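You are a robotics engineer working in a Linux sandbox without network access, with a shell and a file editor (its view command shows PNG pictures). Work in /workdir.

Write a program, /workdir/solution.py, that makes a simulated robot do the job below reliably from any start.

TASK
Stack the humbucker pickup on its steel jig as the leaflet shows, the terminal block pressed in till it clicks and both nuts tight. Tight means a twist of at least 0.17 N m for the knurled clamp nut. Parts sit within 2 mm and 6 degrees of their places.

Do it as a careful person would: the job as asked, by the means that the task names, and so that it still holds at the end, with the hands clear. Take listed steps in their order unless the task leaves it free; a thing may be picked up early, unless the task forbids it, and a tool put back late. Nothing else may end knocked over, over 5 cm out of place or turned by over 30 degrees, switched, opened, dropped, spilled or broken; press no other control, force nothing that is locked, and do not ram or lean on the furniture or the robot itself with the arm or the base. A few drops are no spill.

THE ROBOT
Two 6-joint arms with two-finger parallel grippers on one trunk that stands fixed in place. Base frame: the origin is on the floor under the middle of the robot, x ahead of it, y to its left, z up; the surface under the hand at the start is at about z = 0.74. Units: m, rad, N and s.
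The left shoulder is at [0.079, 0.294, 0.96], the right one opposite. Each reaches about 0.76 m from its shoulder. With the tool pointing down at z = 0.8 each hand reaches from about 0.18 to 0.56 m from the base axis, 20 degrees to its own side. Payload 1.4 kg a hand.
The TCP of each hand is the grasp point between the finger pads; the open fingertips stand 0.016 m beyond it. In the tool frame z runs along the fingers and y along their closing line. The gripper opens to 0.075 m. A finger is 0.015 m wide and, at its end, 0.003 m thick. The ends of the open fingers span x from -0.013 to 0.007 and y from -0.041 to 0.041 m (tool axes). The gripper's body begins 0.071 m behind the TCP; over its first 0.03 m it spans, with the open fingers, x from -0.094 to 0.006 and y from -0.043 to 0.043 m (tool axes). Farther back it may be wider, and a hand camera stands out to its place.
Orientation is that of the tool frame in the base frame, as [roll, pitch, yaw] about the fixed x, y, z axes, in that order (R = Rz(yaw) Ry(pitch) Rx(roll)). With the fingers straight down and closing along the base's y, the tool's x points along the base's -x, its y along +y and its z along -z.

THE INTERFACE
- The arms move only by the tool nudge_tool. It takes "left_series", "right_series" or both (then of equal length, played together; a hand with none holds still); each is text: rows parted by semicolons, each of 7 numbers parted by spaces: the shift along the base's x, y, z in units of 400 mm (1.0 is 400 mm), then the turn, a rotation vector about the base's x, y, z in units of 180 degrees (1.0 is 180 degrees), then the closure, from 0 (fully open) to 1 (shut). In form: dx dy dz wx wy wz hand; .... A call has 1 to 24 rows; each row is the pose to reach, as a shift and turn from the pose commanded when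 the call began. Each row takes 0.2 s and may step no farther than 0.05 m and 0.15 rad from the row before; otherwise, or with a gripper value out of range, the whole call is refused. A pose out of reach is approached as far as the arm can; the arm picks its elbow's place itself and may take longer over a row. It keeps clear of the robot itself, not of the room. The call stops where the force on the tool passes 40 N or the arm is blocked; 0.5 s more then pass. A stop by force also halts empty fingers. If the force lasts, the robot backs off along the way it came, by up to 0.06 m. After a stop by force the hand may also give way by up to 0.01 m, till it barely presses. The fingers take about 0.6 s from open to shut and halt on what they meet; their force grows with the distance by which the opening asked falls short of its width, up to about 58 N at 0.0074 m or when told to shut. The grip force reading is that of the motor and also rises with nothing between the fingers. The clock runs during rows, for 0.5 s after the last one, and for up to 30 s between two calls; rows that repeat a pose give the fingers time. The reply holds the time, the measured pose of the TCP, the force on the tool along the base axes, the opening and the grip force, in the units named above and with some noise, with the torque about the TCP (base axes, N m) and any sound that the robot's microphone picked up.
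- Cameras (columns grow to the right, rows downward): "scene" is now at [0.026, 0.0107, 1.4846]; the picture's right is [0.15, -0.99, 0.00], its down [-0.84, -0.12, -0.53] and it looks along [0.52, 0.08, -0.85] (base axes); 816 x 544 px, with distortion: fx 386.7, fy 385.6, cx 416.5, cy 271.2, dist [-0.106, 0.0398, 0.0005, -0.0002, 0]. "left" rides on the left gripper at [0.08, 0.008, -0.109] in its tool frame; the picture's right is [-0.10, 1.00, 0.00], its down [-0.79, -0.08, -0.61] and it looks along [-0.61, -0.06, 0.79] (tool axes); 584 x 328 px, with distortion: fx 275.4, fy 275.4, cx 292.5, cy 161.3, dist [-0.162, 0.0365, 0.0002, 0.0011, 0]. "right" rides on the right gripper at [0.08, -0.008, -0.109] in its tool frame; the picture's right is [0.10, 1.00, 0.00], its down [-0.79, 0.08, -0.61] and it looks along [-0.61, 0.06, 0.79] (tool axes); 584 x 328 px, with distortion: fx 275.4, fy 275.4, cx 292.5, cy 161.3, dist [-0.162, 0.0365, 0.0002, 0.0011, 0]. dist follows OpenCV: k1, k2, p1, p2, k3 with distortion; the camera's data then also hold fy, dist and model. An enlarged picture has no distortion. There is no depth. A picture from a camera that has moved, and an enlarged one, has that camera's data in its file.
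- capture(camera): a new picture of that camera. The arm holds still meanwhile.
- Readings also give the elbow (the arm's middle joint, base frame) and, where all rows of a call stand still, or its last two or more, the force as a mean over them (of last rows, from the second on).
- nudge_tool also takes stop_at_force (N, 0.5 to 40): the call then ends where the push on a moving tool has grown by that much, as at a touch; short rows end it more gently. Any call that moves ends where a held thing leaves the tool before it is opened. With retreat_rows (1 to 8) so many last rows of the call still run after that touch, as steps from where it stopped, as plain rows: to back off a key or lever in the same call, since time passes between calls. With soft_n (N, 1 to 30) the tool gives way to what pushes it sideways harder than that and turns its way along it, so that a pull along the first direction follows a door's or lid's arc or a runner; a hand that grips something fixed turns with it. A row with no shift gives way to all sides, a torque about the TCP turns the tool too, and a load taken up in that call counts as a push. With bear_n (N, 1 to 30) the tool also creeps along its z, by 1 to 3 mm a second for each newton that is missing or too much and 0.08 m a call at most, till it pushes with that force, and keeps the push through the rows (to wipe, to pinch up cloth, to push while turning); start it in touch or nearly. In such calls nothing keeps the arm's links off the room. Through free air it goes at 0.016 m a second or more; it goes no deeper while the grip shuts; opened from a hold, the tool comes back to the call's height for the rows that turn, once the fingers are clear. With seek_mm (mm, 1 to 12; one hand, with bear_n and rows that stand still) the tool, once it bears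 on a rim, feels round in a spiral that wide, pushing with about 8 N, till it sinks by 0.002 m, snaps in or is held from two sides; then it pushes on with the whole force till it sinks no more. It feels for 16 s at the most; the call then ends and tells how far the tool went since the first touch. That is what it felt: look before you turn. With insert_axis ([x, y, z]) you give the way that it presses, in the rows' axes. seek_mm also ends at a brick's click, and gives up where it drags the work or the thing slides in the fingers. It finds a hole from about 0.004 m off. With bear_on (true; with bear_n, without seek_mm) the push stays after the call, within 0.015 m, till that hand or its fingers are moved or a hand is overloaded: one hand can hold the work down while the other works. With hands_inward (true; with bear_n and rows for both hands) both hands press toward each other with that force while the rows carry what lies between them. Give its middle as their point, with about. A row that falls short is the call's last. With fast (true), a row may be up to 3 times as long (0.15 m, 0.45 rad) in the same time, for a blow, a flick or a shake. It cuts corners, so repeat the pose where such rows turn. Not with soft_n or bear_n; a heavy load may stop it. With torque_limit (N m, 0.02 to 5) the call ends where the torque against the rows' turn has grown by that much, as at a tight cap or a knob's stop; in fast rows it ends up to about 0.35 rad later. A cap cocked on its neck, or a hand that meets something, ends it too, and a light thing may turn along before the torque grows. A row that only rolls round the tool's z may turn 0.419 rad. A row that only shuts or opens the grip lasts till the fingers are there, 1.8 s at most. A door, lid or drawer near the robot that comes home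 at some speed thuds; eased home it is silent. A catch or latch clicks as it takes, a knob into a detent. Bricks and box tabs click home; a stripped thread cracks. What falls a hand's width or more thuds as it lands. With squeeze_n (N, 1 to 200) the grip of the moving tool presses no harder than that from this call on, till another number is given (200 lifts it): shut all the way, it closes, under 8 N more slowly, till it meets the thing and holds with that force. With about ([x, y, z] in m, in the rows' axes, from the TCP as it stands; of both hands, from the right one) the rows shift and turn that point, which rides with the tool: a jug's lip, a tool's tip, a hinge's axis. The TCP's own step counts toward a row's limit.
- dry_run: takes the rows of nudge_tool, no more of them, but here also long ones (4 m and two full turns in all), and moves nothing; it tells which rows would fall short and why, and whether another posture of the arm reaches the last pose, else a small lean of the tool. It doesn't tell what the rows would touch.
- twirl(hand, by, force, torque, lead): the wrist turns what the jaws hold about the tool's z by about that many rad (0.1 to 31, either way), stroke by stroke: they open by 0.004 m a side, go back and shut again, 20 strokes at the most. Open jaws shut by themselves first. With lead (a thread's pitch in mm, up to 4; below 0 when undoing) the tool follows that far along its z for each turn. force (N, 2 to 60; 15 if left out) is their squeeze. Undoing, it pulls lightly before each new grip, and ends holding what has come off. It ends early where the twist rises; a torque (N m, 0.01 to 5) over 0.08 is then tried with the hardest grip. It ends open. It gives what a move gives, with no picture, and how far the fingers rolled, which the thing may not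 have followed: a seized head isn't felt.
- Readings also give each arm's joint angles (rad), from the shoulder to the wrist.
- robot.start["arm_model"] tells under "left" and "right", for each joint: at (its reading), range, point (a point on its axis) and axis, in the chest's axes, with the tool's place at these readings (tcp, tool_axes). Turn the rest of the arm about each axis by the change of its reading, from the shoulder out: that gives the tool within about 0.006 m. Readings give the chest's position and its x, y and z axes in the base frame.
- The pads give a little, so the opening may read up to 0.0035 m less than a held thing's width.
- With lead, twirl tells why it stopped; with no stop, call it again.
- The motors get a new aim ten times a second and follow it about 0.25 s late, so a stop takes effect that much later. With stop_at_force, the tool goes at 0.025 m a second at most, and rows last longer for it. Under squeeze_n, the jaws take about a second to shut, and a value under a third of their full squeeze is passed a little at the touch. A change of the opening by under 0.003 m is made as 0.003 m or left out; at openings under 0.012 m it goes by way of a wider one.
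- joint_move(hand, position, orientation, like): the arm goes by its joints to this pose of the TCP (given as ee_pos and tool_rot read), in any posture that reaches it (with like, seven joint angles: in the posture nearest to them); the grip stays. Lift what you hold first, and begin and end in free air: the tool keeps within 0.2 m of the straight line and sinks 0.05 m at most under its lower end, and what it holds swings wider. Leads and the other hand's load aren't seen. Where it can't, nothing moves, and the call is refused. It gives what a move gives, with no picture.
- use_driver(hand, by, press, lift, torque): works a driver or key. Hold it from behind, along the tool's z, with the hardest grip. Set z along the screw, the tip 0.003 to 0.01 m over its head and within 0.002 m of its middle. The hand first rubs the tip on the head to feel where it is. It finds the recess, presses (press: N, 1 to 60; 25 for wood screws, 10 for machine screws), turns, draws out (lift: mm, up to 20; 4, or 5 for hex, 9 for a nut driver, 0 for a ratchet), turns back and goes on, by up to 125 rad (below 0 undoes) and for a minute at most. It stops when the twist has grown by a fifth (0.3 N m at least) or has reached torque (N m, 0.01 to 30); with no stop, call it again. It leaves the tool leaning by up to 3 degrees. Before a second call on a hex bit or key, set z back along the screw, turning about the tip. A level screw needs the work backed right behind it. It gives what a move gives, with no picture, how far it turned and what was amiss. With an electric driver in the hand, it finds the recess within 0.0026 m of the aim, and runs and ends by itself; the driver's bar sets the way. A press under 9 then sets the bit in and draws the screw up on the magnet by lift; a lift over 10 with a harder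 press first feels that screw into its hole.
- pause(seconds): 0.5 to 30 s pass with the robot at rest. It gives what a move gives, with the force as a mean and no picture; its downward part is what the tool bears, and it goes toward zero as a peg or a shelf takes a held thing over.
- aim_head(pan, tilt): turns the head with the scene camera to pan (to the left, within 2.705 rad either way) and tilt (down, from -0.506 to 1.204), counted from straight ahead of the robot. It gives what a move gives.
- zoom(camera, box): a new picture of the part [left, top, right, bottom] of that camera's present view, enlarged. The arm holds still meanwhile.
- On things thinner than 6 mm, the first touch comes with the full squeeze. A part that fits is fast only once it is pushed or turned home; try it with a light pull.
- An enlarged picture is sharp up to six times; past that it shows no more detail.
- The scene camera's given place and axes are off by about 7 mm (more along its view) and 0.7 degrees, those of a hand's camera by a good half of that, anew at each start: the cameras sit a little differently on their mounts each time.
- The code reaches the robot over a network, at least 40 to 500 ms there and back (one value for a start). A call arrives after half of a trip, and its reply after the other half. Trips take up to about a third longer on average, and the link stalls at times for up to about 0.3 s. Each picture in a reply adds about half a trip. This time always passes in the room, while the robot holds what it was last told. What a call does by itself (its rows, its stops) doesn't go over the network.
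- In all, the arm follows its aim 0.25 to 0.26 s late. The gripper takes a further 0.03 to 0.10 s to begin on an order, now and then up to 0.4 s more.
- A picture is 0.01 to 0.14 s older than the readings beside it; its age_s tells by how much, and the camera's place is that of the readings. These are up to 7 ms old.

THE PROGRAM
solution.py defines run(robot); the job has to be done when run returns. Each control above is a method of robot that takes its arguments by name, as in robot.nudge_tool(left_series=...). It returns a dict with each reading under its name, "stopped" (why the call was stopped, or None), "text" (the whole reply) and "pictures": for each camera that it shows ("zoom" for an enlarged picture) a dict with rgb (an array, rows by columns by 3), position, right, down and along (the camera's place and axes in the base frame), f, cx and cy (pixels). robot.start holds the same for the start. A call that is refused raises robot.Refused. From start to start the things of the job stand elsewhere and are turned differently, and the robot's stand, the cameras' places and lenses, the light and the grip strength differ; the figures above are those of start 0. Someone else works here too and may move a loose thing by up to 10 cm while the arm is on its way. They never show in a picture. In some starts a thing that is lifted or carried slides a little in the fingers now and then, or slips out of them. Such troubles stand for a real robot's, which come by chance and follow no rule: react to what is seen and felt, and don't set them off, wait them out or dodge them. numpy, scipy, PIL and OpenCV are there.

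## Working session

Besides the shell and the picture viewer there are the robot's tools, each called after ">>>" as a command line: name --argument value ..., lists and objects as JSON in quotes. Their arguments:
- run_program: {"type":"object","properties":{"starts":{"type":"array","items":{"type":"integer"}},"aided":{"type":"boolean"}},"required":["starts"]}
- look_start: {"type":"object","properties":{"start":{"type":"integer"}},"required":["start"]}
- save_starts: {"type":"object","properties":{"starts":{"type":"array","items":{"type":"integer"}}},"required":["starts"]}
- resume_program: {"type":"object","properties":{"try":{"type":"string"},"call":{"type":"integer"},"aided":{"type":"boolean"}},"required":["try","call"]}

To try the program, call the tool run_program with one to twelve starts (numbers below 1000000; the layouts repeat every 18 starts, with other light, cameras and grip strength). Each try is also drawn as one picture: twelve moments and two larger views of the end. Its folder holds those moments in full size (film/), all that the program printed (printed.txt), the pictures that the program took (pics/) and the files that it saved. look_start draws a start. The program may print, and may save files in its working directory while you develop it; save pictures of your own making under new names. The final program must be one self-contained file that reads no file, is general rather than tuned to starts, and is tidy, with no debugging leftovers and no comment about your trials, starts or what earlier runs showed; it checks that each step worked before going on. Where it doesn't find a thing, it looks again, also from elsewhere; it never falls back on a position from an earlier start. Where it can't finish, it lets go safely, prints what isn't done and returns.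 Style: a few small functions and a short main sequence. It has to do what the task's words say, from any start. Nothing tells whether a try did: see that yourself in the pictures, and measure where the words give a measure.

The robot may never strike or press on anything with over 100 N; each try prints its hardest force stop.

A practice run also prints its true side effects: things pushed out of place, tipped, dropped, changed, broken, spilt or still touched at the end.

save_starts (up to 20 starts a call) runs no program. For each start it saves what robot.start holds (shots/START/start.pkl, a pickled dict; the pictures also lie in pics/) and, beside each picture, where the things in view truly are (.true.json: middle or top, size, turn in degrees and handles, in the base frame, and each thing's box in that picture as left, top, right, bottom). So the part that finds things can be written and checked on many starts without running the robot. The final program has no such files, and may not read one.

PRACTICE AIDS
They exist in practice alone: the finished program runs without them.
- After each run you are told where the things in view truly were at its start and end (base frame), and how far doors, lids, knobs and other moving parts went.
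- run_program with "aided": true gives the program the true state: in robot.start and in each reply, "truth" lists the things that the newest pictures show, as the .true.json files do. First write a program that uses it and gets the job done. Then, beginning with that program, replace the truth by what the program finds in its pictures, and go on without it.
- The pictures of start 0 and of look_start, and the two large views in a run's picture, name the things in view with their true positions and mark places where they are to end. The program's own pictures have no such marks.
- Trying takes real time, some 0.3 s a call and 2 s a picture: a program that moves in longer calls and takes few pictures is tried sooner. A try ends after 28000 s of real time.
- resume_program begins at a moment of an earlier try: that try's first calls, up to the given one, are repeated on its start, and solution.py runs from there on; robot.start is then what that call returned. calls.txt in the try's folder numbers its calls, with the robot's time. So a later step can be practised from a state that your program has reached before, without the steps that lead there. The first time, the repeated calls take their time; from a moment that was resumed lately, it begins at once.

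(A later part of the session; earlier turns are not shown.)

```bash
cd /workdir; ls dev; wc -l dev/p*.py dev/dbg.py dev/x4.py dev/lib.py
```

```text
build.py
close.pkl
d007.pkl
dbg.py
exp_base.py
lib.py
meas.py
meas10.py
meas2.py
meas3.py
meas4.py
meas5.py
meas6.py
meas7.py
meas8.py
meas9.py
p1_geom.py
p2_parts.py
p3_vision.py
p4_arm.py
p5_plan.py
p7_hand.py
show.py
t_bias.py
t_plan.py
util.py
w0.pkl
w0b.pkl
w0c.pkl
x1.py
x2.py
x3.py
x4.py
  131 dev/p1_geom.py
   46 dev/p2_parts.py
  140 dev/p3_vision.py
  193 dev/p4_arm.py
   90 dev/p5_plan.py
   57 dev/p7_hand.py
   23 dev/dbg.py
   43 dev/x4.py
   23 dev/lib.py
  746 total
```

```bash
cd /workdir/dev; cat p1_geom.py p2_parts.py p3_vision.py
```

```text
"""Stacks the humbucker pickup on its jig. Lengths are in mm, angles in rad, poses are 4 x 4 matrices."""
import cv2
import numpy as np
from scipy.spatial import ConvexHull
from scipy.spatial.transform import Rotation

DEG = np.pi / 180
X, Y, Z = np.eye(3)


# ---------------------------------------------------------------- geometry

def pose(at=(0, 0, 0), turn=(0, 0, 0)):
    """The pose at a point, turned by a rotation vector."""
    T = np.eye(4)
    T[:3, :3] = cv2.Rodrigues(np.array(turn, float))[0]
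    T[:3, 3] = at
    return T


def frame(at, x, y, z):
    T = np.eye(4)
    T[:3] = np.column_stack([x, y, z, at])
    return T


def inv(T):
    return np.linalg.inv(T)


def apply(T, points):
    return np.asarray(points, float) @ T[:3, :3].T + T[:3, 3]


def turn_of(T):
    return Rotation.from_matrix(T[:3, :3]).as_rotvec()


def about(point, turn):
    return pose(point, turn) @ pose(-np.asarray(point, float))


def norm(v):
    return np.linalg.norm(v, axis=-1)


def unit(v):
    return v / np.maximum(norm(v), 1e-9)[..., None]


def ring(r, z, x=0, y=0, n=32):
    a = np.arange(n) * 2 * np.pi / n
    return np.column_stack([x + r * np.cos(a), y + r * np.sin(a), np.full(n, z)])


def rod(r, z0, z1, x=0, y=0, n=32):
    return np.vstack([ring(r, z0, x, y, n), ring(r, z1, x, y, n)])


def slab(length, width, z0, z1, x=0, y=0, corner=0):
    return np.vstack([rod(corner, z0, z1, x + i * (length / 2 - corner), y + j * (width / 2 - corner), 16 if corner else 1)
                      for i in (-1, 1) for j in (-1, 1)])


def hole(r, z, x=0, y=0, facing=1):
    """A rim on a face that looks up (or down), as its corners and the face's normal."""
    return ring(r, z, x, y, 24), facing * Z


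class Shape:
    """Convex solids and rims, with points along all their edges."""

    def __init__(self, solids, rims=(), step=1.5):
        self.solids, self.planes, edges = solids, [], []
        for corners in solids:
            hull = ConvexHull(corners)
            self.planes.append(np.unique(hull.equations.round(5), axis=0))
            normals = hull.equations[:, :3]
            for i, others in enumerate(hull.neighbors):
                for k, j in enumerate(others):
                    if i < j and normals[i] @ normals[j] < 0.9999:
                        edges.append((*corners[np.delete(hull.simplices[i], k)], normals[i], normals[j]))
        for corners, normal in rims:
            edges += [(a, b, normal, normal) for a, b in zip(corners, np.roll(corners, 1, 0))]
        rows = []
        for a, b, n1, n2 in edges:
            n = max(1, round(norm(b - a) / step))
            rows += [(a + (b - a) * (i + 0.5) / n, unit(b - a), n1, n2, [norm(b - a) / n] * 3) for i in range(n)]
        self.points, self.tangents, self.n1, self.n2, lengths = np.array(rows).transpose(1, 0, 2)
        self.lengths = lengths[:, 0]
        bend = (self.n1 * self.n2).sum(1)
        self.smooth = (bend > 0.85) & (bend < 0.9999)
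        self.corners = np.vstack(solids)
        self.middle = (self.corners.min(0) + self.corners.max(0)) / 2
        self.radius = norm(self.corners - self.middle).max()

    def facing(self, eye):
        """Which edge points face an eye: creases, rims and the outline of round sides."""
        a, b = (((eye - self.points) * n).sum(1) > 0 for n in (self.n1, self.n2))
        return (a | b) & ~(self.smooth & a & b)

    def hides(self, points, eye, margin=-0.2):
        """Which points lie behind the solids, these being grown by the margin."""
        rays = eye - points
        t = np.clip(((self.middle - points) * rays).sum(1) / (rays * rays).sum(1), 0, 1)
        near = np.flatnonzero(norm(points + t[:, None] * rays - self.middle) < self.radius + 3)
        hidden = np.zeros(len(points), bool)
        for planes in self.planes if len(near) else ():
            height = points[near] @ planes[:, :3].T + planes[:, 3] - margin
            rate = rays[near] @ planes[:, :3].T + 1e-9
            enter = np.where(rate < 0, -height / rate, 0).max(1).clip(0)
            leave = np.where(rate > 0, -height / rate, 1).min(1)
            hidden[near] |= leave > enter
        return hidden

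    def distance(self, points):
        """How far points lie outside the solids, at least."""
        return np.min([(points @ p[:, :3].T + p[:, 3]).max(-1) for p in self.planes], axis=0)


class Body:
    def __init__(self, kind, T, shape=None):
        self.kind, self.T, self.shape = kind, T, shape or SHAPES[kind]

    @property
    def middle(self):
        return apply(self.T, self.shape.middle)

    def at(self, T):
        return Body(self.kind, T, self.shape)


# ---------------------------------------------------------------- the things of the job

TWO, FOUR = (-1, 1), (-1.5, -0.5, 0.5, 1.5)
TABLE, MAT = 740.0, 751.0
POST, PIN, ROW, PITCH, SOCKET = 66, 42, 13, 19, -40     # where the posts, pins, coils, poles and the socket are


def chamfered(r, z0, z1, x=0, y=0, edge=1.0, n=32):
    return np.vstack([ring(r - edge, z0, x, y, n), rod(r, z0 + edge, z1 - edge, x, y, n), ring(r - edge, z1, x, y, n)])


def through(r, z0, z1, x=0, y=0):
    return [hole(r, z1, x, y), hole(r, z0, x, y, -1)]


def finger(side):
    levels = [[(x, side * y, z) for x in (far, near) for y in (0, thick)]
              for z, far, near, thick in ((16, -5, 5.5, 2.2), (15, -5.5, 6, 2.9), (-10, -28, 6, 7.15), (-66, -78, 6, 28))]
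    return Shape([np.vstack(levels[:3]), np.vstack(levels[2:])], step=1)


SHAPES = {
    "board": Shape([slab(636, 250, -11, -1), slab(630, 244, -1, 0)], step=3),
    "tray": Shape([slab(161.6, 81.4, 0, 6)], [hole(5.5, 6, i * 42, j * 22.6) for i in FOUR for j in TWO]),
    "holder": Shape([slab(30, 30, 0, 8)], [hole(7, 8)]),
    "jig": Shape([slab(180, 100, 0, 12)] + [chamfered(2.5, 11, 48.7, i * POST, n=16) for i in TWO]),
    "plate": Shape([slab(154, 58, 0, 2), slab(28, 19, 0, 2, 0, -38.5), slab(18, 10.5, 2, 6.5, 0, SOCKET)]
                   + [chamfered(1.75, 1, 15.5, i * PIN, j * ROW, 0.8, 16) for i in TWO for j in TWO],
                   [hole(3.25, 2, i * POST) for i in TWO] + [(slab(12, 4.2, 6.5, 6.5, 0, SOCKET)[[0, 2, 6, 4]], Z)]),
    "block": Shape([slab(16.6, 10, 0, 14)] + [slab(2, 2, -4.5, 0, i * 4.5) for i in (-1, 0, 1)],
                   [hole(1.8, 14, i * 5) for i in (-1, 0, 1)], step=1),
    "coil": Shape([slab(96, 24, z, z + 1.5, corner=5.5) for z in (0, 14.5)] + [slab(93, 21, 1.5, 14.5, corner=4.5)],
                  sum([through(5.1, 0, 16, i * PITCH) for i in FOUR] + [through(2.35, 0, 16, i * PIN) for i in TWO], [])),
    "pole": Shape([chamfered(4.7, 0, 23, edge=1.2)], step=1),
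    "cover": Shape([slab(104, 58, 0, 19.2), slab(152, 20, 0, 2.5)],
                   [hole(5.8, 19.2, i * PITCH, j * ROW) for i in FOUR for j in TWO] + [hole(3.35, 2.5, i * POST) for i in TWO]),
    "sleeve": Shape([rod(7, 0, 20)], through(2.9, 0, 20), step=1),
    "nut": Shape([rod(12.4, 2.3, 11.7)], through(2.75, 2.3, 11.7)),
}
FINGERS = {side: finger(side) for side in TWO}


def fingers(T, opening):
    return [Body("finger", T @ pose([0, side * opening / 2, 0]), FINGERS[side]) for side in TWO]


# ---------------------------------------------------------------- fitting shapes to pictures

class View:
    """An enlarged picture, its camera's pose and its colour gradients."""

    def __init__(self, picture, T):
        self.T, self.rgb, self.f = T, picture["rgb"], picture["f"]
        self.centre = np.array([picture["cx"], picture["cy"]])
        self.size = np.array(self.rgb.shape[1::-1])
        self.tone = cv2.GaussianBlur(np.log(self.rgb.astype(np.float32) + 25), (0, 0), 1.0)
        self.gx = cv2.Sobel(self.tone, -1, 1, 0, scale=1 / 8)
        self.gy = cv2.Sobel(self.tone, -1, 0, 1, scale=1 / 8)
        self.grain = max(0.002, float(np.percentile(norm(self.gx[::4, ::4]), 35)))

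    @property
    def eye(self):
        return self.T[:3, 3]

    def project(self, points):
        c = (points - self.eye) @ self.T[:3, :3]
        return c[..., :2] / np.maximum(c[..., 2:], 1) * self.f + self.centre

    def ray(self, pixels):
        flat = (np.asarray(pixels) - self.centre) / self.f
        return np.concatenate([flat, np.ones_like(flat[..., :1])], -1) @ self.T[:3, :3].T

    def on_level(self, pixels, z):
        ray = self.ray(pixels)
        return self.eye + ray * ((z - self.eye[2]) / ray[..., 2:])

    def shows(self, pixels, border=3):
        return ((pixels > border) & (pixels < self.size - 1 - border)).all(-1)

    def sample(self, image, pixels):
        flat = pixels.astype(np.float32).reshape(len(pixels), -1, 2)
        return cv2.remap(image, flat, None, cv2.INTER_LINEAR).reshape(*pixels.shape[:-1], -1)

    def contrast(self, pixels, normals):
        """How strongly an edge with these normals shows at these pixels."""
        gx, gy = self.sample(self.gx, pixels), self.sample(self.gy, pixels)
        nx, ny = normals[..., :1], normals[..., 1:]
        return (norm(gx * nx + gy * ny) - 0.8 * norm(gx * ny - gy * nx)).clip(0)

    def belief(self, contrast):
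        return contrast ** 2 / (contrast ** 2 + (3 * self.grain) ** 2 + 0.008 ** 2)


def camera_pose(picture):
    T = frame(1000 * np.array(picture["position"]), picture["right"], picture["down"], picture["along"])
    return pose(T[:3, 3], turn_of(T))


def outline(view, bodies, others=(), most=700):
    """The bodies' edge points that the view should show, with their pixels and normals in the picture."""
    points, tangents, lengths = [], [], []
    for body in bodies:
        seen = body.shape.facing(apply(inv(body.T), view.eye))
        points.append(apply(body.T, body.shape.points[seen]))
        tangents.append(body.shape.tangents[seen] @ body.T[:3, :3].T)
        lengths.append(body.shape.lengths[seen])
    points, tangents, lengths = np.vstack(points), np.vstack(tangents), np.concatenate(lengths)
    pixels = view.project(points)
    along = view.project(points + tangents) - pixels
    spans = np.cumsum(norm(along) * lengths * view.shows(pixels))
    keep = np.flatnonzero(np.diff(spans // max(2.5, spans[-1] / most), prepend=0))
    for body in [*bodies, *others]:
        to_body = inv(body.T)
        margin = 0.4 if body.kind == "finger" and body not in bodies else -0.2
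        keep = keep[~body.shape.hides(apply(to_body, points[keep]), apply(to_body, view.eye), margin)]
    return points[keep], pixels[keep], unit(along[keep])[:, ::-1] * [1, -1]


def support(view, pixels, normals):
    """For each edge point, how well the picture bears it out, from 0 to 1."""
    if not len(pixels):
        return np.zeros(0)
    line = pixels[:, None] + np.arange(-3, 4)[:, None] * normals[:, None]
    contrast = view.contrast(line, normals[:, None])
    top = contrast[:, 2:5].max(1)
    return view.belief(top) * (top >= 0.9 * contrast.max(1))


def best_shift(view, pixels, normals, reach):
    """The shift in the picture, within the reach, that lays the edge points best on edges."""
    few = slice(None, None, max(1, len(pixels) // 160))
    shift = np.zeros(2)
    for span, step in ((reach, max(2, reach / 14)), (max(2, reach / 14), max(1, reach / 42))):
        side = np.arange(-span, span + 0.01, step)
        shifts = shift + np.stack(np.meshgrid(side, side), -1).reshape(-1, 2)
        score = view.belief(view.contrast(pixels[few, None] + shifts, normals[few, None])).mean(0)
        shift = shifts[np.argmax(score * (1 - 0.12 * (norm(shifts) / reach) ** 2))]
    return shift


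def edge_offsets(view, pixels, normals, reach):
    """Along each normal, the edges that the picture has: their offsets and how much each is to be believed."""
    steps = np.arange(-reach - 1, reach + 2.0)
    c = view.contrast(pixels[:, None] + steps[:, None] * normals[:, None], normals[:, None])
    a, b, c = c[:, :-2], c[:, 1:-1], c[:, 2:]
    offsets = steps[1:-1] + np.clip(0.5 * (a - c) / (a - 2 * b + c - 1e-9), -0.5, 0.5)
    return offsets, ((b > a) & (b >= c)) * view.belief(b) * (b / (b.max(1, keepdims=True) + 1e-9)) ** 0.5


def fit(views, bodies, others, pivot, spread, search=0, reaches=(9, 5, 3)):
    """Moves the bodies as one till their edges meet those in the views.

    The spread tells how far they may be off along and about the pivot's axes, the search how many mm sideways
    they are first looked for. Returns the motion and the share of the edges that were found."""
    spread, change, share = np.array(spread, float), np.zeros(6), 0.0
    for turn, reach in enumerate(reaches):
        moved = pivot @ pose(change[:3], change[3:])
        now = [b.at(moved @ inv(pivot) @ b.T) for b in bodies]
        rows = []
        for view in views:
            points, pixels, normals = outline(view, now, others)
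            if len(points) < 8:
                continue
            nudges = [moved @ pose(d[:3], d[3:]) @ inv(moved) for d in np.eye(6) * 1e-3]
            slopes = np.stack([((view.project(apply(n, points)) - pixels) * normals).sum(1) for n in nudges], 1) * 1e3
            shift = np.zeros(2)
            if search and turn == 0:
                shift = best_shift(view, pixels, normals, search * view.f / np.median(norm(points - view.eye)))
            offsets, beliefs = edge_offsets(view, pixels + shift, normals, reach)
            rows.append((slopes, offsets + (normals @ shift)[:, None], beliefs, normals @ shift))
        if not rows:
            return np.eye(4), 0.0
        slopes, offsets, beliefs, guess = (np.concatenate(part) for part in zip(*rows))
        index = np.arange(len(slopes))
        for width in np.geomspace(0.7 * reach, 0.3 * reach, 4):
            weights = beliefs * np.exp(-0.5 * ((offsets - guess[:, None]) / width) ** 2)
            pick = weights.argmax(1)
            weighted = slopes.T * weights[index, pick] / (width ** 2 * max(1, len(slopes) / 150))
            step = np.linalg.solve(weighted @ slopes + np.diag(spread ** -2.0),
                                   weighted @ offsets[index, pick] - change / spread ** 2)
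            guess = slopes @ step
        change += step
        share = float(((beliefs > 0.3) & (np.abs(offsets - guess[:, None]) < 1.5)).any(1).mean())
    return pivot @ pose(change[:3], change[3:]) @ inv(pivot), share
```

```bash
cd /workdir/dev; cat p4_arm.py
```

```text
# ---------------------------------------------------------------- the arms

UPPER, FORE, WRIST, TOOL, ELBOW_SET = 264.0, 252.3, 74.1, np.array([44.5, 0, 166.0]), 0.24
LOW = np.array([-2.0, -1.53, ELBOW_SET, -1.535, -1.535, -2.06])
HIGH = np.array([2.0, 2.05, 3.05, 1.535, 1.535, 2.06])
STIFFNESS = np.array([80, 80, 80, 40, 15, 15])
OPEN, SAFE = 75.0, 820.0


def joints(base, T):
    """Joint angles for tool poses (any leading axes), and how far they stay from their limits."""
    R = T[..., :3, :3]
    wrist = T[..., :3, 3] - R @ TOOL - base
    swing = np.arctan2(wrist[..., 1], wrist[..., 0])
    c, s = np.cos(swing)[..., None], np.sin(swing)[..., None]
    out, across = c * R[..., 0, :] + s * R[..., 1, :], c * R[..., 1, :] - s * R[..., 0, :]
    pitch = np.arctan2(out[..., 2], R[..., 2, 2]) % (2 * np.pi)
    r, z = norm(wrist[..., :2]) - 20 - WRIST * np.sin(pitch), wrist[..., 2] - WRIST * np.cos(pitch)
    stretch = (r * r + z * z - UPPER ** 2 - FORE ** 2) / (2 * UPPER * FORE)
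    bend = np.arccos(stretch.clip(-1, 1))
    shoulder = np.arctan2(r, z) - np.arctan2(FORE * np.sin(bend), UPPER + FORE * np.cos(bend))
    q = np.stack([swing, shoulder, bend + ELBOW_SET, pitch - shoulder - bend - ELBOW_SET,
                  -np.arcsin(across[..., 2].clip(-1, 1)), np.arctan2(across[..., 0], across[..., 1])], -1)
    return q, np.minimum(q - LOW, HIGH - q).min(-1) - (stretch - 1).clip(0)


def tool_pose(base, q):
    T = pose(base, q[0] * Z) @ pose(20 * X, q[1] * Y) @ pose(UPPER * Z, (q[2] - ELBOW_SET) * Y)
    return T @ pose(FORE * Z, (q[3] + ELBOW_SET) * Y) @ pose(WRIST * Z, q[4] * X) @ pose(turn=q[5] * Z) @ pose(TOOL)


def offset(a, b):
    """The shift and the turn, in the base's axes, that lead from one pose to another."""
    return np.r_[b[:3, 3] - a[:3, 3], turn_of(b @ inv(a))]


def shifted(T, by):
    by = np.r_[by, np.zeros(6 - len(by))]
    return pose(by[:3]) @ about(T[:3, 3], by[3:]) @ T


class Camera:
    def __init__(self, robot, name):
        self.robot, self.name = robot, name
        self.calibrate(robot.start["pictures"][name])

    def calibrate(self, picture):
        self.size = np.array(picture["rgb"].shape[1::-1])
        self.lens = np.array([[picture["f"], 0, picture["cx"]], [0, picture.get("fy", picture["f"]), picture["cy"]], [0, 0, 1]])
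        self.dist = np.array(picture.get("dist", np.zeros(5)), float)

    def zoom(self, T, points):
        """A picture, as much enlarged as still shows these points, of the camera at pose T."""
        seen = apply(inv(T), points)
        seen[:, 2] = np.maximum(seen[:, 2], norm(seen[:, :2]) / 1.6)
        pixels = cv2.projectPoints(seen, np.zeros(3), np.zeros(3), self.lens, self.dist)[0][:, 0].clip(0, self.size)
        half = self.size / 2 * np.clip((np.ptp(pixels, axis=0) / self.size).max(), 1 / 6, 1)
        middle = np.clip((pixels.min(0) + pixels.max(0)) / 2, half, self.size - half)
        box = np.r_[middle - half, middle + half].round().astype(int).tolist()
        return View(self.robot.zoom(camera=self.name, box=box)["pictures"]["zoom"], T)



def eased(length):
    """Shares of a way that is so many full rows long, slow at both ends."""
    n = int(np.ceil(1.6 * length)) + 1
    return (1 - np.cos(np.pi * np.arange(1, n + 1) / n)) / 2


def rows_for(step, mm=45):
    return max(norm(step[:3]) / mm, norm(step[3:]) / 0.135)


def glide(a, b, mm=45):
    step = offset(a, b)
    return [shifted(a, step * share) for share in eased(rows_for(step, mm))]


class Arm:
    """An arm with its hand and camera. Its poses are true ones: the readings, set right by what the camera has seen."""

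    def __init__(self, robot, side):
        self.robot, self.side, self.camera = robot, side, Camera(robot, side)
        points = 1000 * (np.array(robot.start["arm_model"][side]["point"]) + robot.start["chest position"])
        self.base = np.r_[points[0, :2], points[1, 2]]
        self.note(robot.start)
        self.mount = inv(self.read) @ camera_pose(robot.start["pictures"][side])
        self.aim, self.asked = self.read, OPEN
        self.error, self.sag = np.zeros(6), np.zeros(6)     # from the reading to the truth, from the aim to the reading
        self.errors, self.held = [], None

    def note(self, reply):
        self.reply = reply
        self.read = pose(1000 * np.array(reply[self.side + "_ee_pos"]))
        self.read[:3, :3] = Rotation.from_euler("xyz", reply[self.side + "_tool_rot"]).as_matrix()
        self.opening = 1000 * reply[self.side + "_gripper_width"]

    @property
    def tool(self):
        return shifted(self.read, self.error)

    def margin(self, T):
        return joints(self.base, T)[1]

    def aim_for(self, T):
        return shifted(T, -self.error - self.sag)

    def play(self, aims, **options):
        """Sends the hand through these aims; tells whether it got to the end."""
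        for first in range(0, len(aims), 24):
            rows = [[*offset(self.aim, aim) / np.repeat([400, np.pi], 3), 1 - self.asked / OPEN] for aim in aims[first:first + 24]]
            series = ";".join(" ".join(f"{value:.6f}" for value in row) for row in rows)
            self.note(self.robot.nudge_tool(**{self.side + "_series": series}, **options))
            if self.reply["stopped"] or "bear_n" in options:
                self.aim = shifted(self.read, -self.sag)
                return not self.reply["stopped"]
            self.aim = aims[first:first + 24][-1]
        return True

    def shaken(self, aim, rows=10, size=0.012):
        """Aims that shake the joints out of their friction, less and less, round this aim."""
        q = joints(self.base, aim)[0]
        back = inv(tool_pose(self.base, q)) @ aim
        return [tool_pose(self.base, q + (-1) ** i * a * np.array([0.5, 1.7, -1.3, 1.1, -0.9, 1])) @ back
                for i, a in enumerate(np.r_[np.linspace(size, size / 4, rows - 1), 0])]

    def go(self, T, before=(), mm=30):
        """Goes straight to a pose, after the aims before, and comes to rest there free of friction."""
        aim = self.aim_for(T)
        if self.play([*before, *glide(before[-1] if before else self.aim, aim, mm), *self.shaken(aim)]):
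            self.sag += 0.5 * (offset(self.aim, self.read) - self.sag)

    def pressing(self, T, depth):
        """The aim that presses straight down at pose T, as hard as the soft joints do when so many mm short."""
        aim = self.aim_for(T)
        q = joints(self.base, aim)[0]
        rates = np.array([offset(tool_pose(self.base, q), tool_pose(self.base, q + d)) for d in np.eye(6) * 1e-3])
        give = (rates[:, 2] / STIFFNESS) @ rates
        return shifted(aim, -depth * give / give[2])

    def grip(self, opening, **options):
        self.asked = float(np.clip(opening, 0, OPEN))
        self.play([self.aim], **options)

    def own(self):
        """The fingers and what they hold, as bodies."""
        return fingers(self.tool, self.opening) + ([self.held.at(self.tool @ self.held.T)] if self.held else [])

    def above(self, T):
        """The pose over T at which the hand and its load pass over everything."""
        points = np.vstack([Ground.hand[:, :3]] + ([apply(self.held.T, self.held.shape.corners)] if self.held else []))
        return pose(max(0, SAFE - apply(T, points)[:, 2].min()) * Z) @ T

    def travel(self, T):
        """Goes up, across by the joints, and down to a pose."""
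        up = self.aim_for(self.above(self.tool))
        if self.errors:
            weights = np.array([(rows_for(offset(at, T)) + 0.3 + 0.02 * age) ** -3 for age, (at, _) in enumerate(self.errors[::-1])])
            self.error = weights[::-1] @ [error for _, error in self.errors] / weights.sum()
        a, b = joints(self.base, np.array([up, self.aim_for(self.above(T))]))[0]
        way = [tool_pose(self.base, a + (b - a) * share) for share in np.linspace(0, 1, 11)]
        length = 10 * max(rows_for(offset(p, q), 42) for p, q in zip(way, way[1:]))
        across = [self.above(tool_pose(self.base, a + (b - a) * share)) for share in eased(length)]
        self.go(T, glide(self.aim, up, 30) + across)

    def calibrate(self):
        """Finds the camera's true place on the hand from how it sees the fingers."""
        for opening in (OPEN, 35):
            self.grip(opening)
            view = self.camera.zoom(self.mount, [[6, side * (opening / 2 + 12), z] for side in TWO for z in (26, -20)])
            spread, search = ([3, 3, 3], 9) if opening == OPEN else ([0.15, 0.15, 0.15], 0)
            motion, _ = fit([view], fingers(np.eye(4), self.opening), [], np.eye(4), spread + [0.002] * 3, search, (9, 5, 3, 3))
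            self.mount = inv(motion) @ self.mount

    def look(self, points, scene, sure=False):
        """A picture round these points, with the hand's true pose found from the known bodies in it."""
        view = self.camera.zoom(self.tool @ self.mount, points)
        tool, own = self.tool, self.own()
        spread, search = ([0.7] * 3 + [0.004] * 3, 0) if sure else ([3] * 3 + [0.015] * 3, 6)
        motion, share = fit([view], scene, own, tool, spread, search)
        for roll in range(-6, 7, 2) if share < 0.5 or not self.errors else ():
            start = about(tool[:3, 3], roll * DEG * view.T[:3, 2])
            for search in (25, 3):
                step, found = fit([view], [b.at(start @ b.T) for b in scene], own, tool, [6] * 3 + [0.05] * 3, search, (9, 6, 4, 3))
                start = step @ start
            if found > share + 0.03:
                motion, share = start, found
        if share > 0.35:
            self.error = offset(self.read, inv(motion) @ tool)
            self.errors.append((self.tool, self.error))
        view.T, view.share = self.tool @ self.mount, share
        return view
```

```bash
cd /workdir/dev; cat p5_plan.py p7_hand.py dbg.py x4.py
```

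```text
# ---------------------------------------------------------------- choosing grips

PAD = 10 * Z                        # the point between the pads that goes to a part's grip point
ROOMS = np.array([1, 3, 6, 10, 16])  # by how much the height maps are widened
HALF_TURN = [np.eye(4), pose(turn=np.pi * Z)]
ROUND = [pose(turn=a * DEG * Z) for a in range(0, 360, 10)]


def both_ways_up(turns, height):
    return turns + [T @ about(height / 2 * Z, np.pi * X) for T in turns]


def grips(width, axis, points):
    """Tool poses all round a closing axis, in the part's frame, each with its width and its cost."""
    across = np.cross(axis, [1, 1, 1]) * [abs(axis[1]), abs(axis[2]), abs(axis[0])]
    across = unit(across)
    return [(pose(point, a * DEG * axis) @ frame((0, 0, 0), np.cross(way * axis, across), way * axis, across) @ pose(-PAD),
             width, cost) for *point, cost in points for way in TWO for a in range(0, 360, 5)]


# For each kind: its grips, the turns that leave it the same, how much higher it may be taken and how far it may drop.
HANDLING = {
    "plate": (grips(58, Y, [(x, 0, 3.5, 0) for x in (-25, 25)]), HALF_TURN[:1], 1.5, 8),
    "block": (grips(16.6, X, [(0, 0, 8.5, 0)]) + grips(10, Y, [(0, 0, 8.5, 0.5)]), HALF_TURN, 5, 3),
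    "coil": (grips(24, Y, [(x, 0, 13.5, abs(x) / 15) for x in (-30, -15, 0, 15, 30)]), both_ways_up(HALF_TURN, 16), 2, 11),
    "pole": (grips(9.4, Y, [(0, 0, 17, 0)]), both_ways_up(ROUND, 23), 5, 10),
    "cover": (grips(58, Y, [(x, 0, 12, abs(x) / 15) for x in (-30, -15, 0, 15, 30)]), HALF_TURN, 4, 5),
    "sleeve": (grips(14, Y, [(0, 0, 14, 0)]), both_ways_up(ROUND, 20), 4, 10),
    "nut": (grips(24.8, Y, [(0, 0, 9, 0)]), ROUND, 3, 0),
}


def hand_points():
    """Points on the outside of the hand: place, side, whether the finger's opening moves it, and the room it needs."""
    rows = []
    for z in (17, 12, 7, 0, -10, -22, -36, -52):
        far, thick = -5 - 0.88 * (16 - z), np.interp(z, [-66, -10, 16], [28, 7.2, 2.8])
        rows += [(x, side * y, z, side, opens, (z < 0) + (z < -30)) for side in TWO for x in (far, far / 2 + 3, 6)
                 for y, opens in ((0, 0), (0, 1), (thick, 1))]
    rows += [(x, y, -71, 0, 0, 3) for x in np.linspace(-94, 6, 5) for y in np.linspace(-45, 45, 4)]
    rows += [(x, y, z, 0, 0, 2) for x, z in ((72, -99), (92, -108), (104, -126), (20, -166)) for y in (-22, 0, 22)]
    rows += [(-100, y, z, 0, 0, 3) for y in (-45, 0, 45) for z in (-100, -166)]
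    return np.array(rows, float)


class Ground:
    """Height maps of the table with these bodies on it, in steps of 1 mm."""
    corner, hand = np.array([100, -600]), hand_points()

    def __init__(self, bodies):
        heights = np.full((1400, 800), TABLE, np.float32)
        solids = [apply(body.T, corners) for body in bodies for corners in body.shape.solids]
        for corners in sorted(solids, key=lambda c: c[:, 2].max()):
            cv2.fillConvexPoly(heights, cv2.convexHull((corners[:, :2] - self.corner).round().astype(np.int32)), corners[:, 2].max())
        self.maps = np.stack([cv2.dilate(heights, cv2.getStructuringElement(cv2.MORPH_ELLIPSE, (2 * r + 1,) * 2)) for r in ROOMS])

    def height(self, points, room=0):
        x, y = np.moveaxis((points[..., :2] - self.corner + 0.5).astype(int), -1, 0)
        return self.maps[room, y.clip(0, 1399), x.clip(0, 799)]

    def rise(self, T, width, gap, more=0):
        """How far the hand at these poses has to rise to be clear, its fingers a gap away from the part."""
        side, opens, room = self.hand[:, 3], self.hand[:, 4], self.hand[:, 5].astype(int)
        out = side * (np.asarray(width)[..., None] / 2 + opens * gap)
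        points = self.hand[:, :3] @ T[..., :3, :3].swapaxes(-1, -2) + T[..., None, :3, 3] + out[..., None] * T[..., None, :3, 1]
        return (self.height(points, room + more) + ROOMS[room] - points[..., 2]).max(-1)


def tool_costs(arm, ground, T, width, may_rise):
    """How awkward it is for an arm to come down to each of these tool poses; infinite where it can't."""
    cost = np.full(T.shape[:-2], np.inf)
    ok = T[..., 2, 2] < -0.4
    margin = np.minimum(arm.margin(T[ok]), arm.margin(pose(50 * Z) @ T[ok]))
    ok[ok], margin = margin > 0.04, margin[margin > 0.04]
    T, width = T[ok], np.broadcast_to(width, ok.shape)[ok]
    rise = ground.rise(T, width, 3).clip(0)
    cramped = (ground.rise(T, width, 6, 1) - rise).clip(0, 12)
    tilt = np.hypot(np.arctan2(-T[:, 2, 0], -T[:, 2, 2]) - 5 * DEG, 2 * np.arcsin(T[:, 2, 1]))
    cost[ok] = np.where(rise <= may_rise, (tilt / 0.45) ** 2 + 0.15 / margin + 0.2 * rise + 0.2 * cramped, np.inf)
    return cost


def grip_costs(arms, ground, kind, T, may_rise):
    """For each arm and grip, the cost of holding a part at pose T, and the part's pose, of the equal ones, that gives it."""
    G, width, _ = (np.array(column) for column in zip(*HANDLING[kind][0]))
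    equal = T @ np.array(HANDLING[kind][1])
    costs = np.array([tool_costs(arm, ground, equal[:, None] @ G, width, may_rise) for arm in arms])
    return costs.min(1), equal[costs.argmin(1)]


# ---------------------------------------------------------------- handling

def around(point, reach):
    return point + reach * np.array([[i, j, 0] for i in TWO for j in TWO])


def without(world, *bodies):
    return [body for body in world if body not in bodies]


def refit(view, body, others, shift=2.0, turn=0.05, search=3):
    """Slides a body over its support till it meets the picture; returns how well it does."""
    motion, share = fit([view], [body], others, pose(body.middle), [shift, shift, 0.05, 0.001, 0.001, turn], search)
    body.T = motion @ body.T
    return share


def pick(arm, world, part, T, grip):
    """Takes the part, whose pose is T up to its symmetry."""
    G, width, _ = grip
    others, G_on_part = without(world, part), inv(part.T) @ T @ G
    ground = Ground(others)
    rise = ground.rise(T @ G, width, 3).clip(0)
    gap = max(gap for gap in (3, 5, 7) if gap == 3 or ground.rise(T @ G, width, gap) <= rise + 0.5)
    arm.asked = min(OPEN, width + 2 * gap)
    top = apply(part.T, part.shape.corners)[:, 2].max()
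    hover = pose(max(top + 18 - (T @ G @ pose(PAD))[2, 3], ground.rise(T @ G, width, gap, 1) + 8) * Z) @ T @ G
    arm.travel(hover)
    for attempt in range(4):
        view = arm.look(around(part.middle, part.shape.radius + 45), others, attempt > 0)
        share = refit(view, part, others + arm.own())
        shot(view, world + arm.own(), "pick")
        goal = pose(rise * Z) @ part.T @ G_on_part
        miss = offset(goal, arm.tool)
        0 and print(" pick", CALLS[0], round(view.share, 2), round(share, 2), "err", f6(arm.error), "miss", f6(miss))
        if attempt and norm(miss[:2]) < 2 and abs(miss[2]) < 1.5:
            break
        arm.go(goal, glide(arm.aim, arm.aim_for(pose((arm.tool[2, 3] - goal[2, 3]) * Z) @ goal)) if attempt == 0 else (), 8)
    held = inv(arm.tool) @ part.T @ G_on_part @ inv(G)
    centre = apply(held @ G, PAD)
    held = about(centre, np.cross((held @ G)[:3, 1], Y)) @ held
    arm.held = part.at(pose(-centre[1] * Y) @ held)
    arm.grip(0)
    print(" closed", round(arm.opening, 1), arm.reply[arm.side + "_grasp_force"], "moved", f6(offset(goal, arm.tool)))


def check_hold(arm, view, others):
    """Measures how the part sits between the fingers."""
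    held = arm.own()[-1]
    across = arm.tool[:3, 1]
    level = unit(np.cross(across, Z))
    pivot = frame(apply(arm.tool, PAD), level, across, np.cross(level, across))
    motion, share = fit([view], [held], arm.own()[:2] + others, pivot, [0.7, 0.3, 0.7, 0.005, 0.03, 0.005], 2)
    arm.held.T = inv(arm.tool) @ motion @ held.T
    return share, offset(pivot, motion @ pivot)


# ---------------------------------------------------------------- development only
import pickle, os, base64, zlib, time
np.set_printoptions(suppress=True, precision=1, linewidth=220)
LOG, CALLS = [], [0]
def f1(v): return "[" + " ".join(f"{x:.1f}" for x in v) + "]"
def f6(v): return f1(v[:3]) + f1(np.asarray(v[3:]) / DEG)
class Tap:
    def __init__(self, robot): self.robot, self.start, self.Refused = robot, robot.start, robot.Refused
    def __getattr__(self, name):
        def call(**k):
            r = getattr(self.robot, name)(**k); CALLS[0] += 1
            LOG.append((name, k, {**r, "pictures": {c: {a: b for a, b in p.items() if a != "rgb"} for c, p in r.get("pictures", {}).items()}}))
            if r.get("stopped") or "sound" in r.get("text", "").lower() or "heard" in r.get("text", "").lower():
                print("  !", CALLS[0], r.get("stopped"), [l for l in r["text"].split("\n") if not l.startswith(("left_", "right_", "chest", "head", "t:"))])
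            return r
        return call
SEEN = []
def shot(view, bodies, label=""):
    SEEN.append((CALLS[0], label, view.T.copy(), [(b.kind, b.T.copy(), [k for k, v in FINGERS.items() if v is b.shape]) for b in bodies]))
def save():
    pickle.dump((LOG, SEEN), open("log.pkl", "wb"))

def world0(): return [Body(k,np.array(T)) for k,T in %W0%]
def tool_at(p,az,t): return pose(p,az*DEG*Z)@pose(turn=(180-t)*DEG*Y)
def plan(arms,W,part,goal):
    g=Ground(without(W,part)); H=HANDLING[part.kind]
    c1,P1=grip_costs(arms,g,part.kind,part.T,H[2]); c2,P2=grip_costs(arms,g,part.kind,goal,H[3])
    c=c1+c2+np.array([x[2] for x in H[0]]); a,i=np.unravel_index(c.argmin(),c.shape); return arms[a],H[0][i],P1[a,i],P2[a,i]
def run(robot):
    robot=Tap(robot); W=world0()
    try:
        a=Arm(robot,'left'); a.calibrate()
        a.travel(tool_at([470,170,850],-10,10)); v=a.look(around(np.array([470,170,751]),130),W)
        jig=[b for b in W if b.kind=='jig'][0]; part=[b for b in W if b.kind=='sleeve'][1]
        _,grip,T1,T2=plan([a],W,part,jig.T@pose([-66,0,48.7]))
        pick(a,W,part,T1,grip); W=without(W,part); top=T2
        a.travel(pose(7*Z)@top@inv(a.held.T))
        def align(first=False):
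            for k in range(3):
                v=a.look(around(top[:3,3]-20*Z,75),W,not first or k>0); sh,d=check_hold(a,v,W); shot(v,W+a.own(),'align')
                goal=pose(7*Z)@top@inv(a.held.T); miss=(a.tool@a.held.T)[:3,3]-top[:3,3]
                if 0: print(' align',CALLS[0],round(v.share,2),round(sh,2),f6(d),'err',f6(a.error),'miss',f1(miss))
                if norm(miss[:2])<1.5: break
                a.go(goal)
            return miss
        align(True)
        depth=lambda:(a.tool@a.held.T)[:3,3]-top[:3,3]
        def see(tag):
            r=depth(); e,h=a.error,a.held.T
            v=a.look(around(top[:3,3]-20*Z,75),W,False); sh,d=check_hold(a,v,W); shot(v,W+a.own(),tag)
            z=a.camera.zoom(a.tool@a.mount,around(top[:3,3],18)); shot(z,W+a.own(),tag+'z')
            print(tag,CALLS[0],'read',f1(r),'seen',f1(depth()),'derr',f6(a.error-e),'dhold',f6(d),'F',f1(a.reply['left_contact_force'])); a.error,a.held.T=e,h
        see('hover'); T=top@inv(a.held.T)
        rad=unit((top[:3,3]-a.base)*[1,1,0]); tan=np.cross(Z,rad)
        for k in range(4):
            a.go(pose(7*Z)@T); aim=a.pressing(pose(-1.5*rad)@T,10)
            a.play([a.pressing(pose(z*Z-1.5*rad)@T,d) for z,d in zip(np.linspace(5,0,4),np.linspace(1,4.5,4))]+[pose([3*f*np.cos(2.7*i),3*f*np.sin(2.7*i),0])@aim for i,f in enumerate((1,1,1,1,.7,.5,0))])
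            see('try')
            if depth()[2]<-3: break
        a.go(pose(-12*Z-1.5*rad)@T); see('in')
        for name,d in (('out',8*rad),('back',-8*rad),('left',8*tan),('right',-8*tan)):
            a.go(pose(-12*Z-1.5*rad+d)@T); see(name); a.sag[:]=0
        a.go(pose(7*Z-1.5*rad)@T); see('hover')
    finally: save()
```

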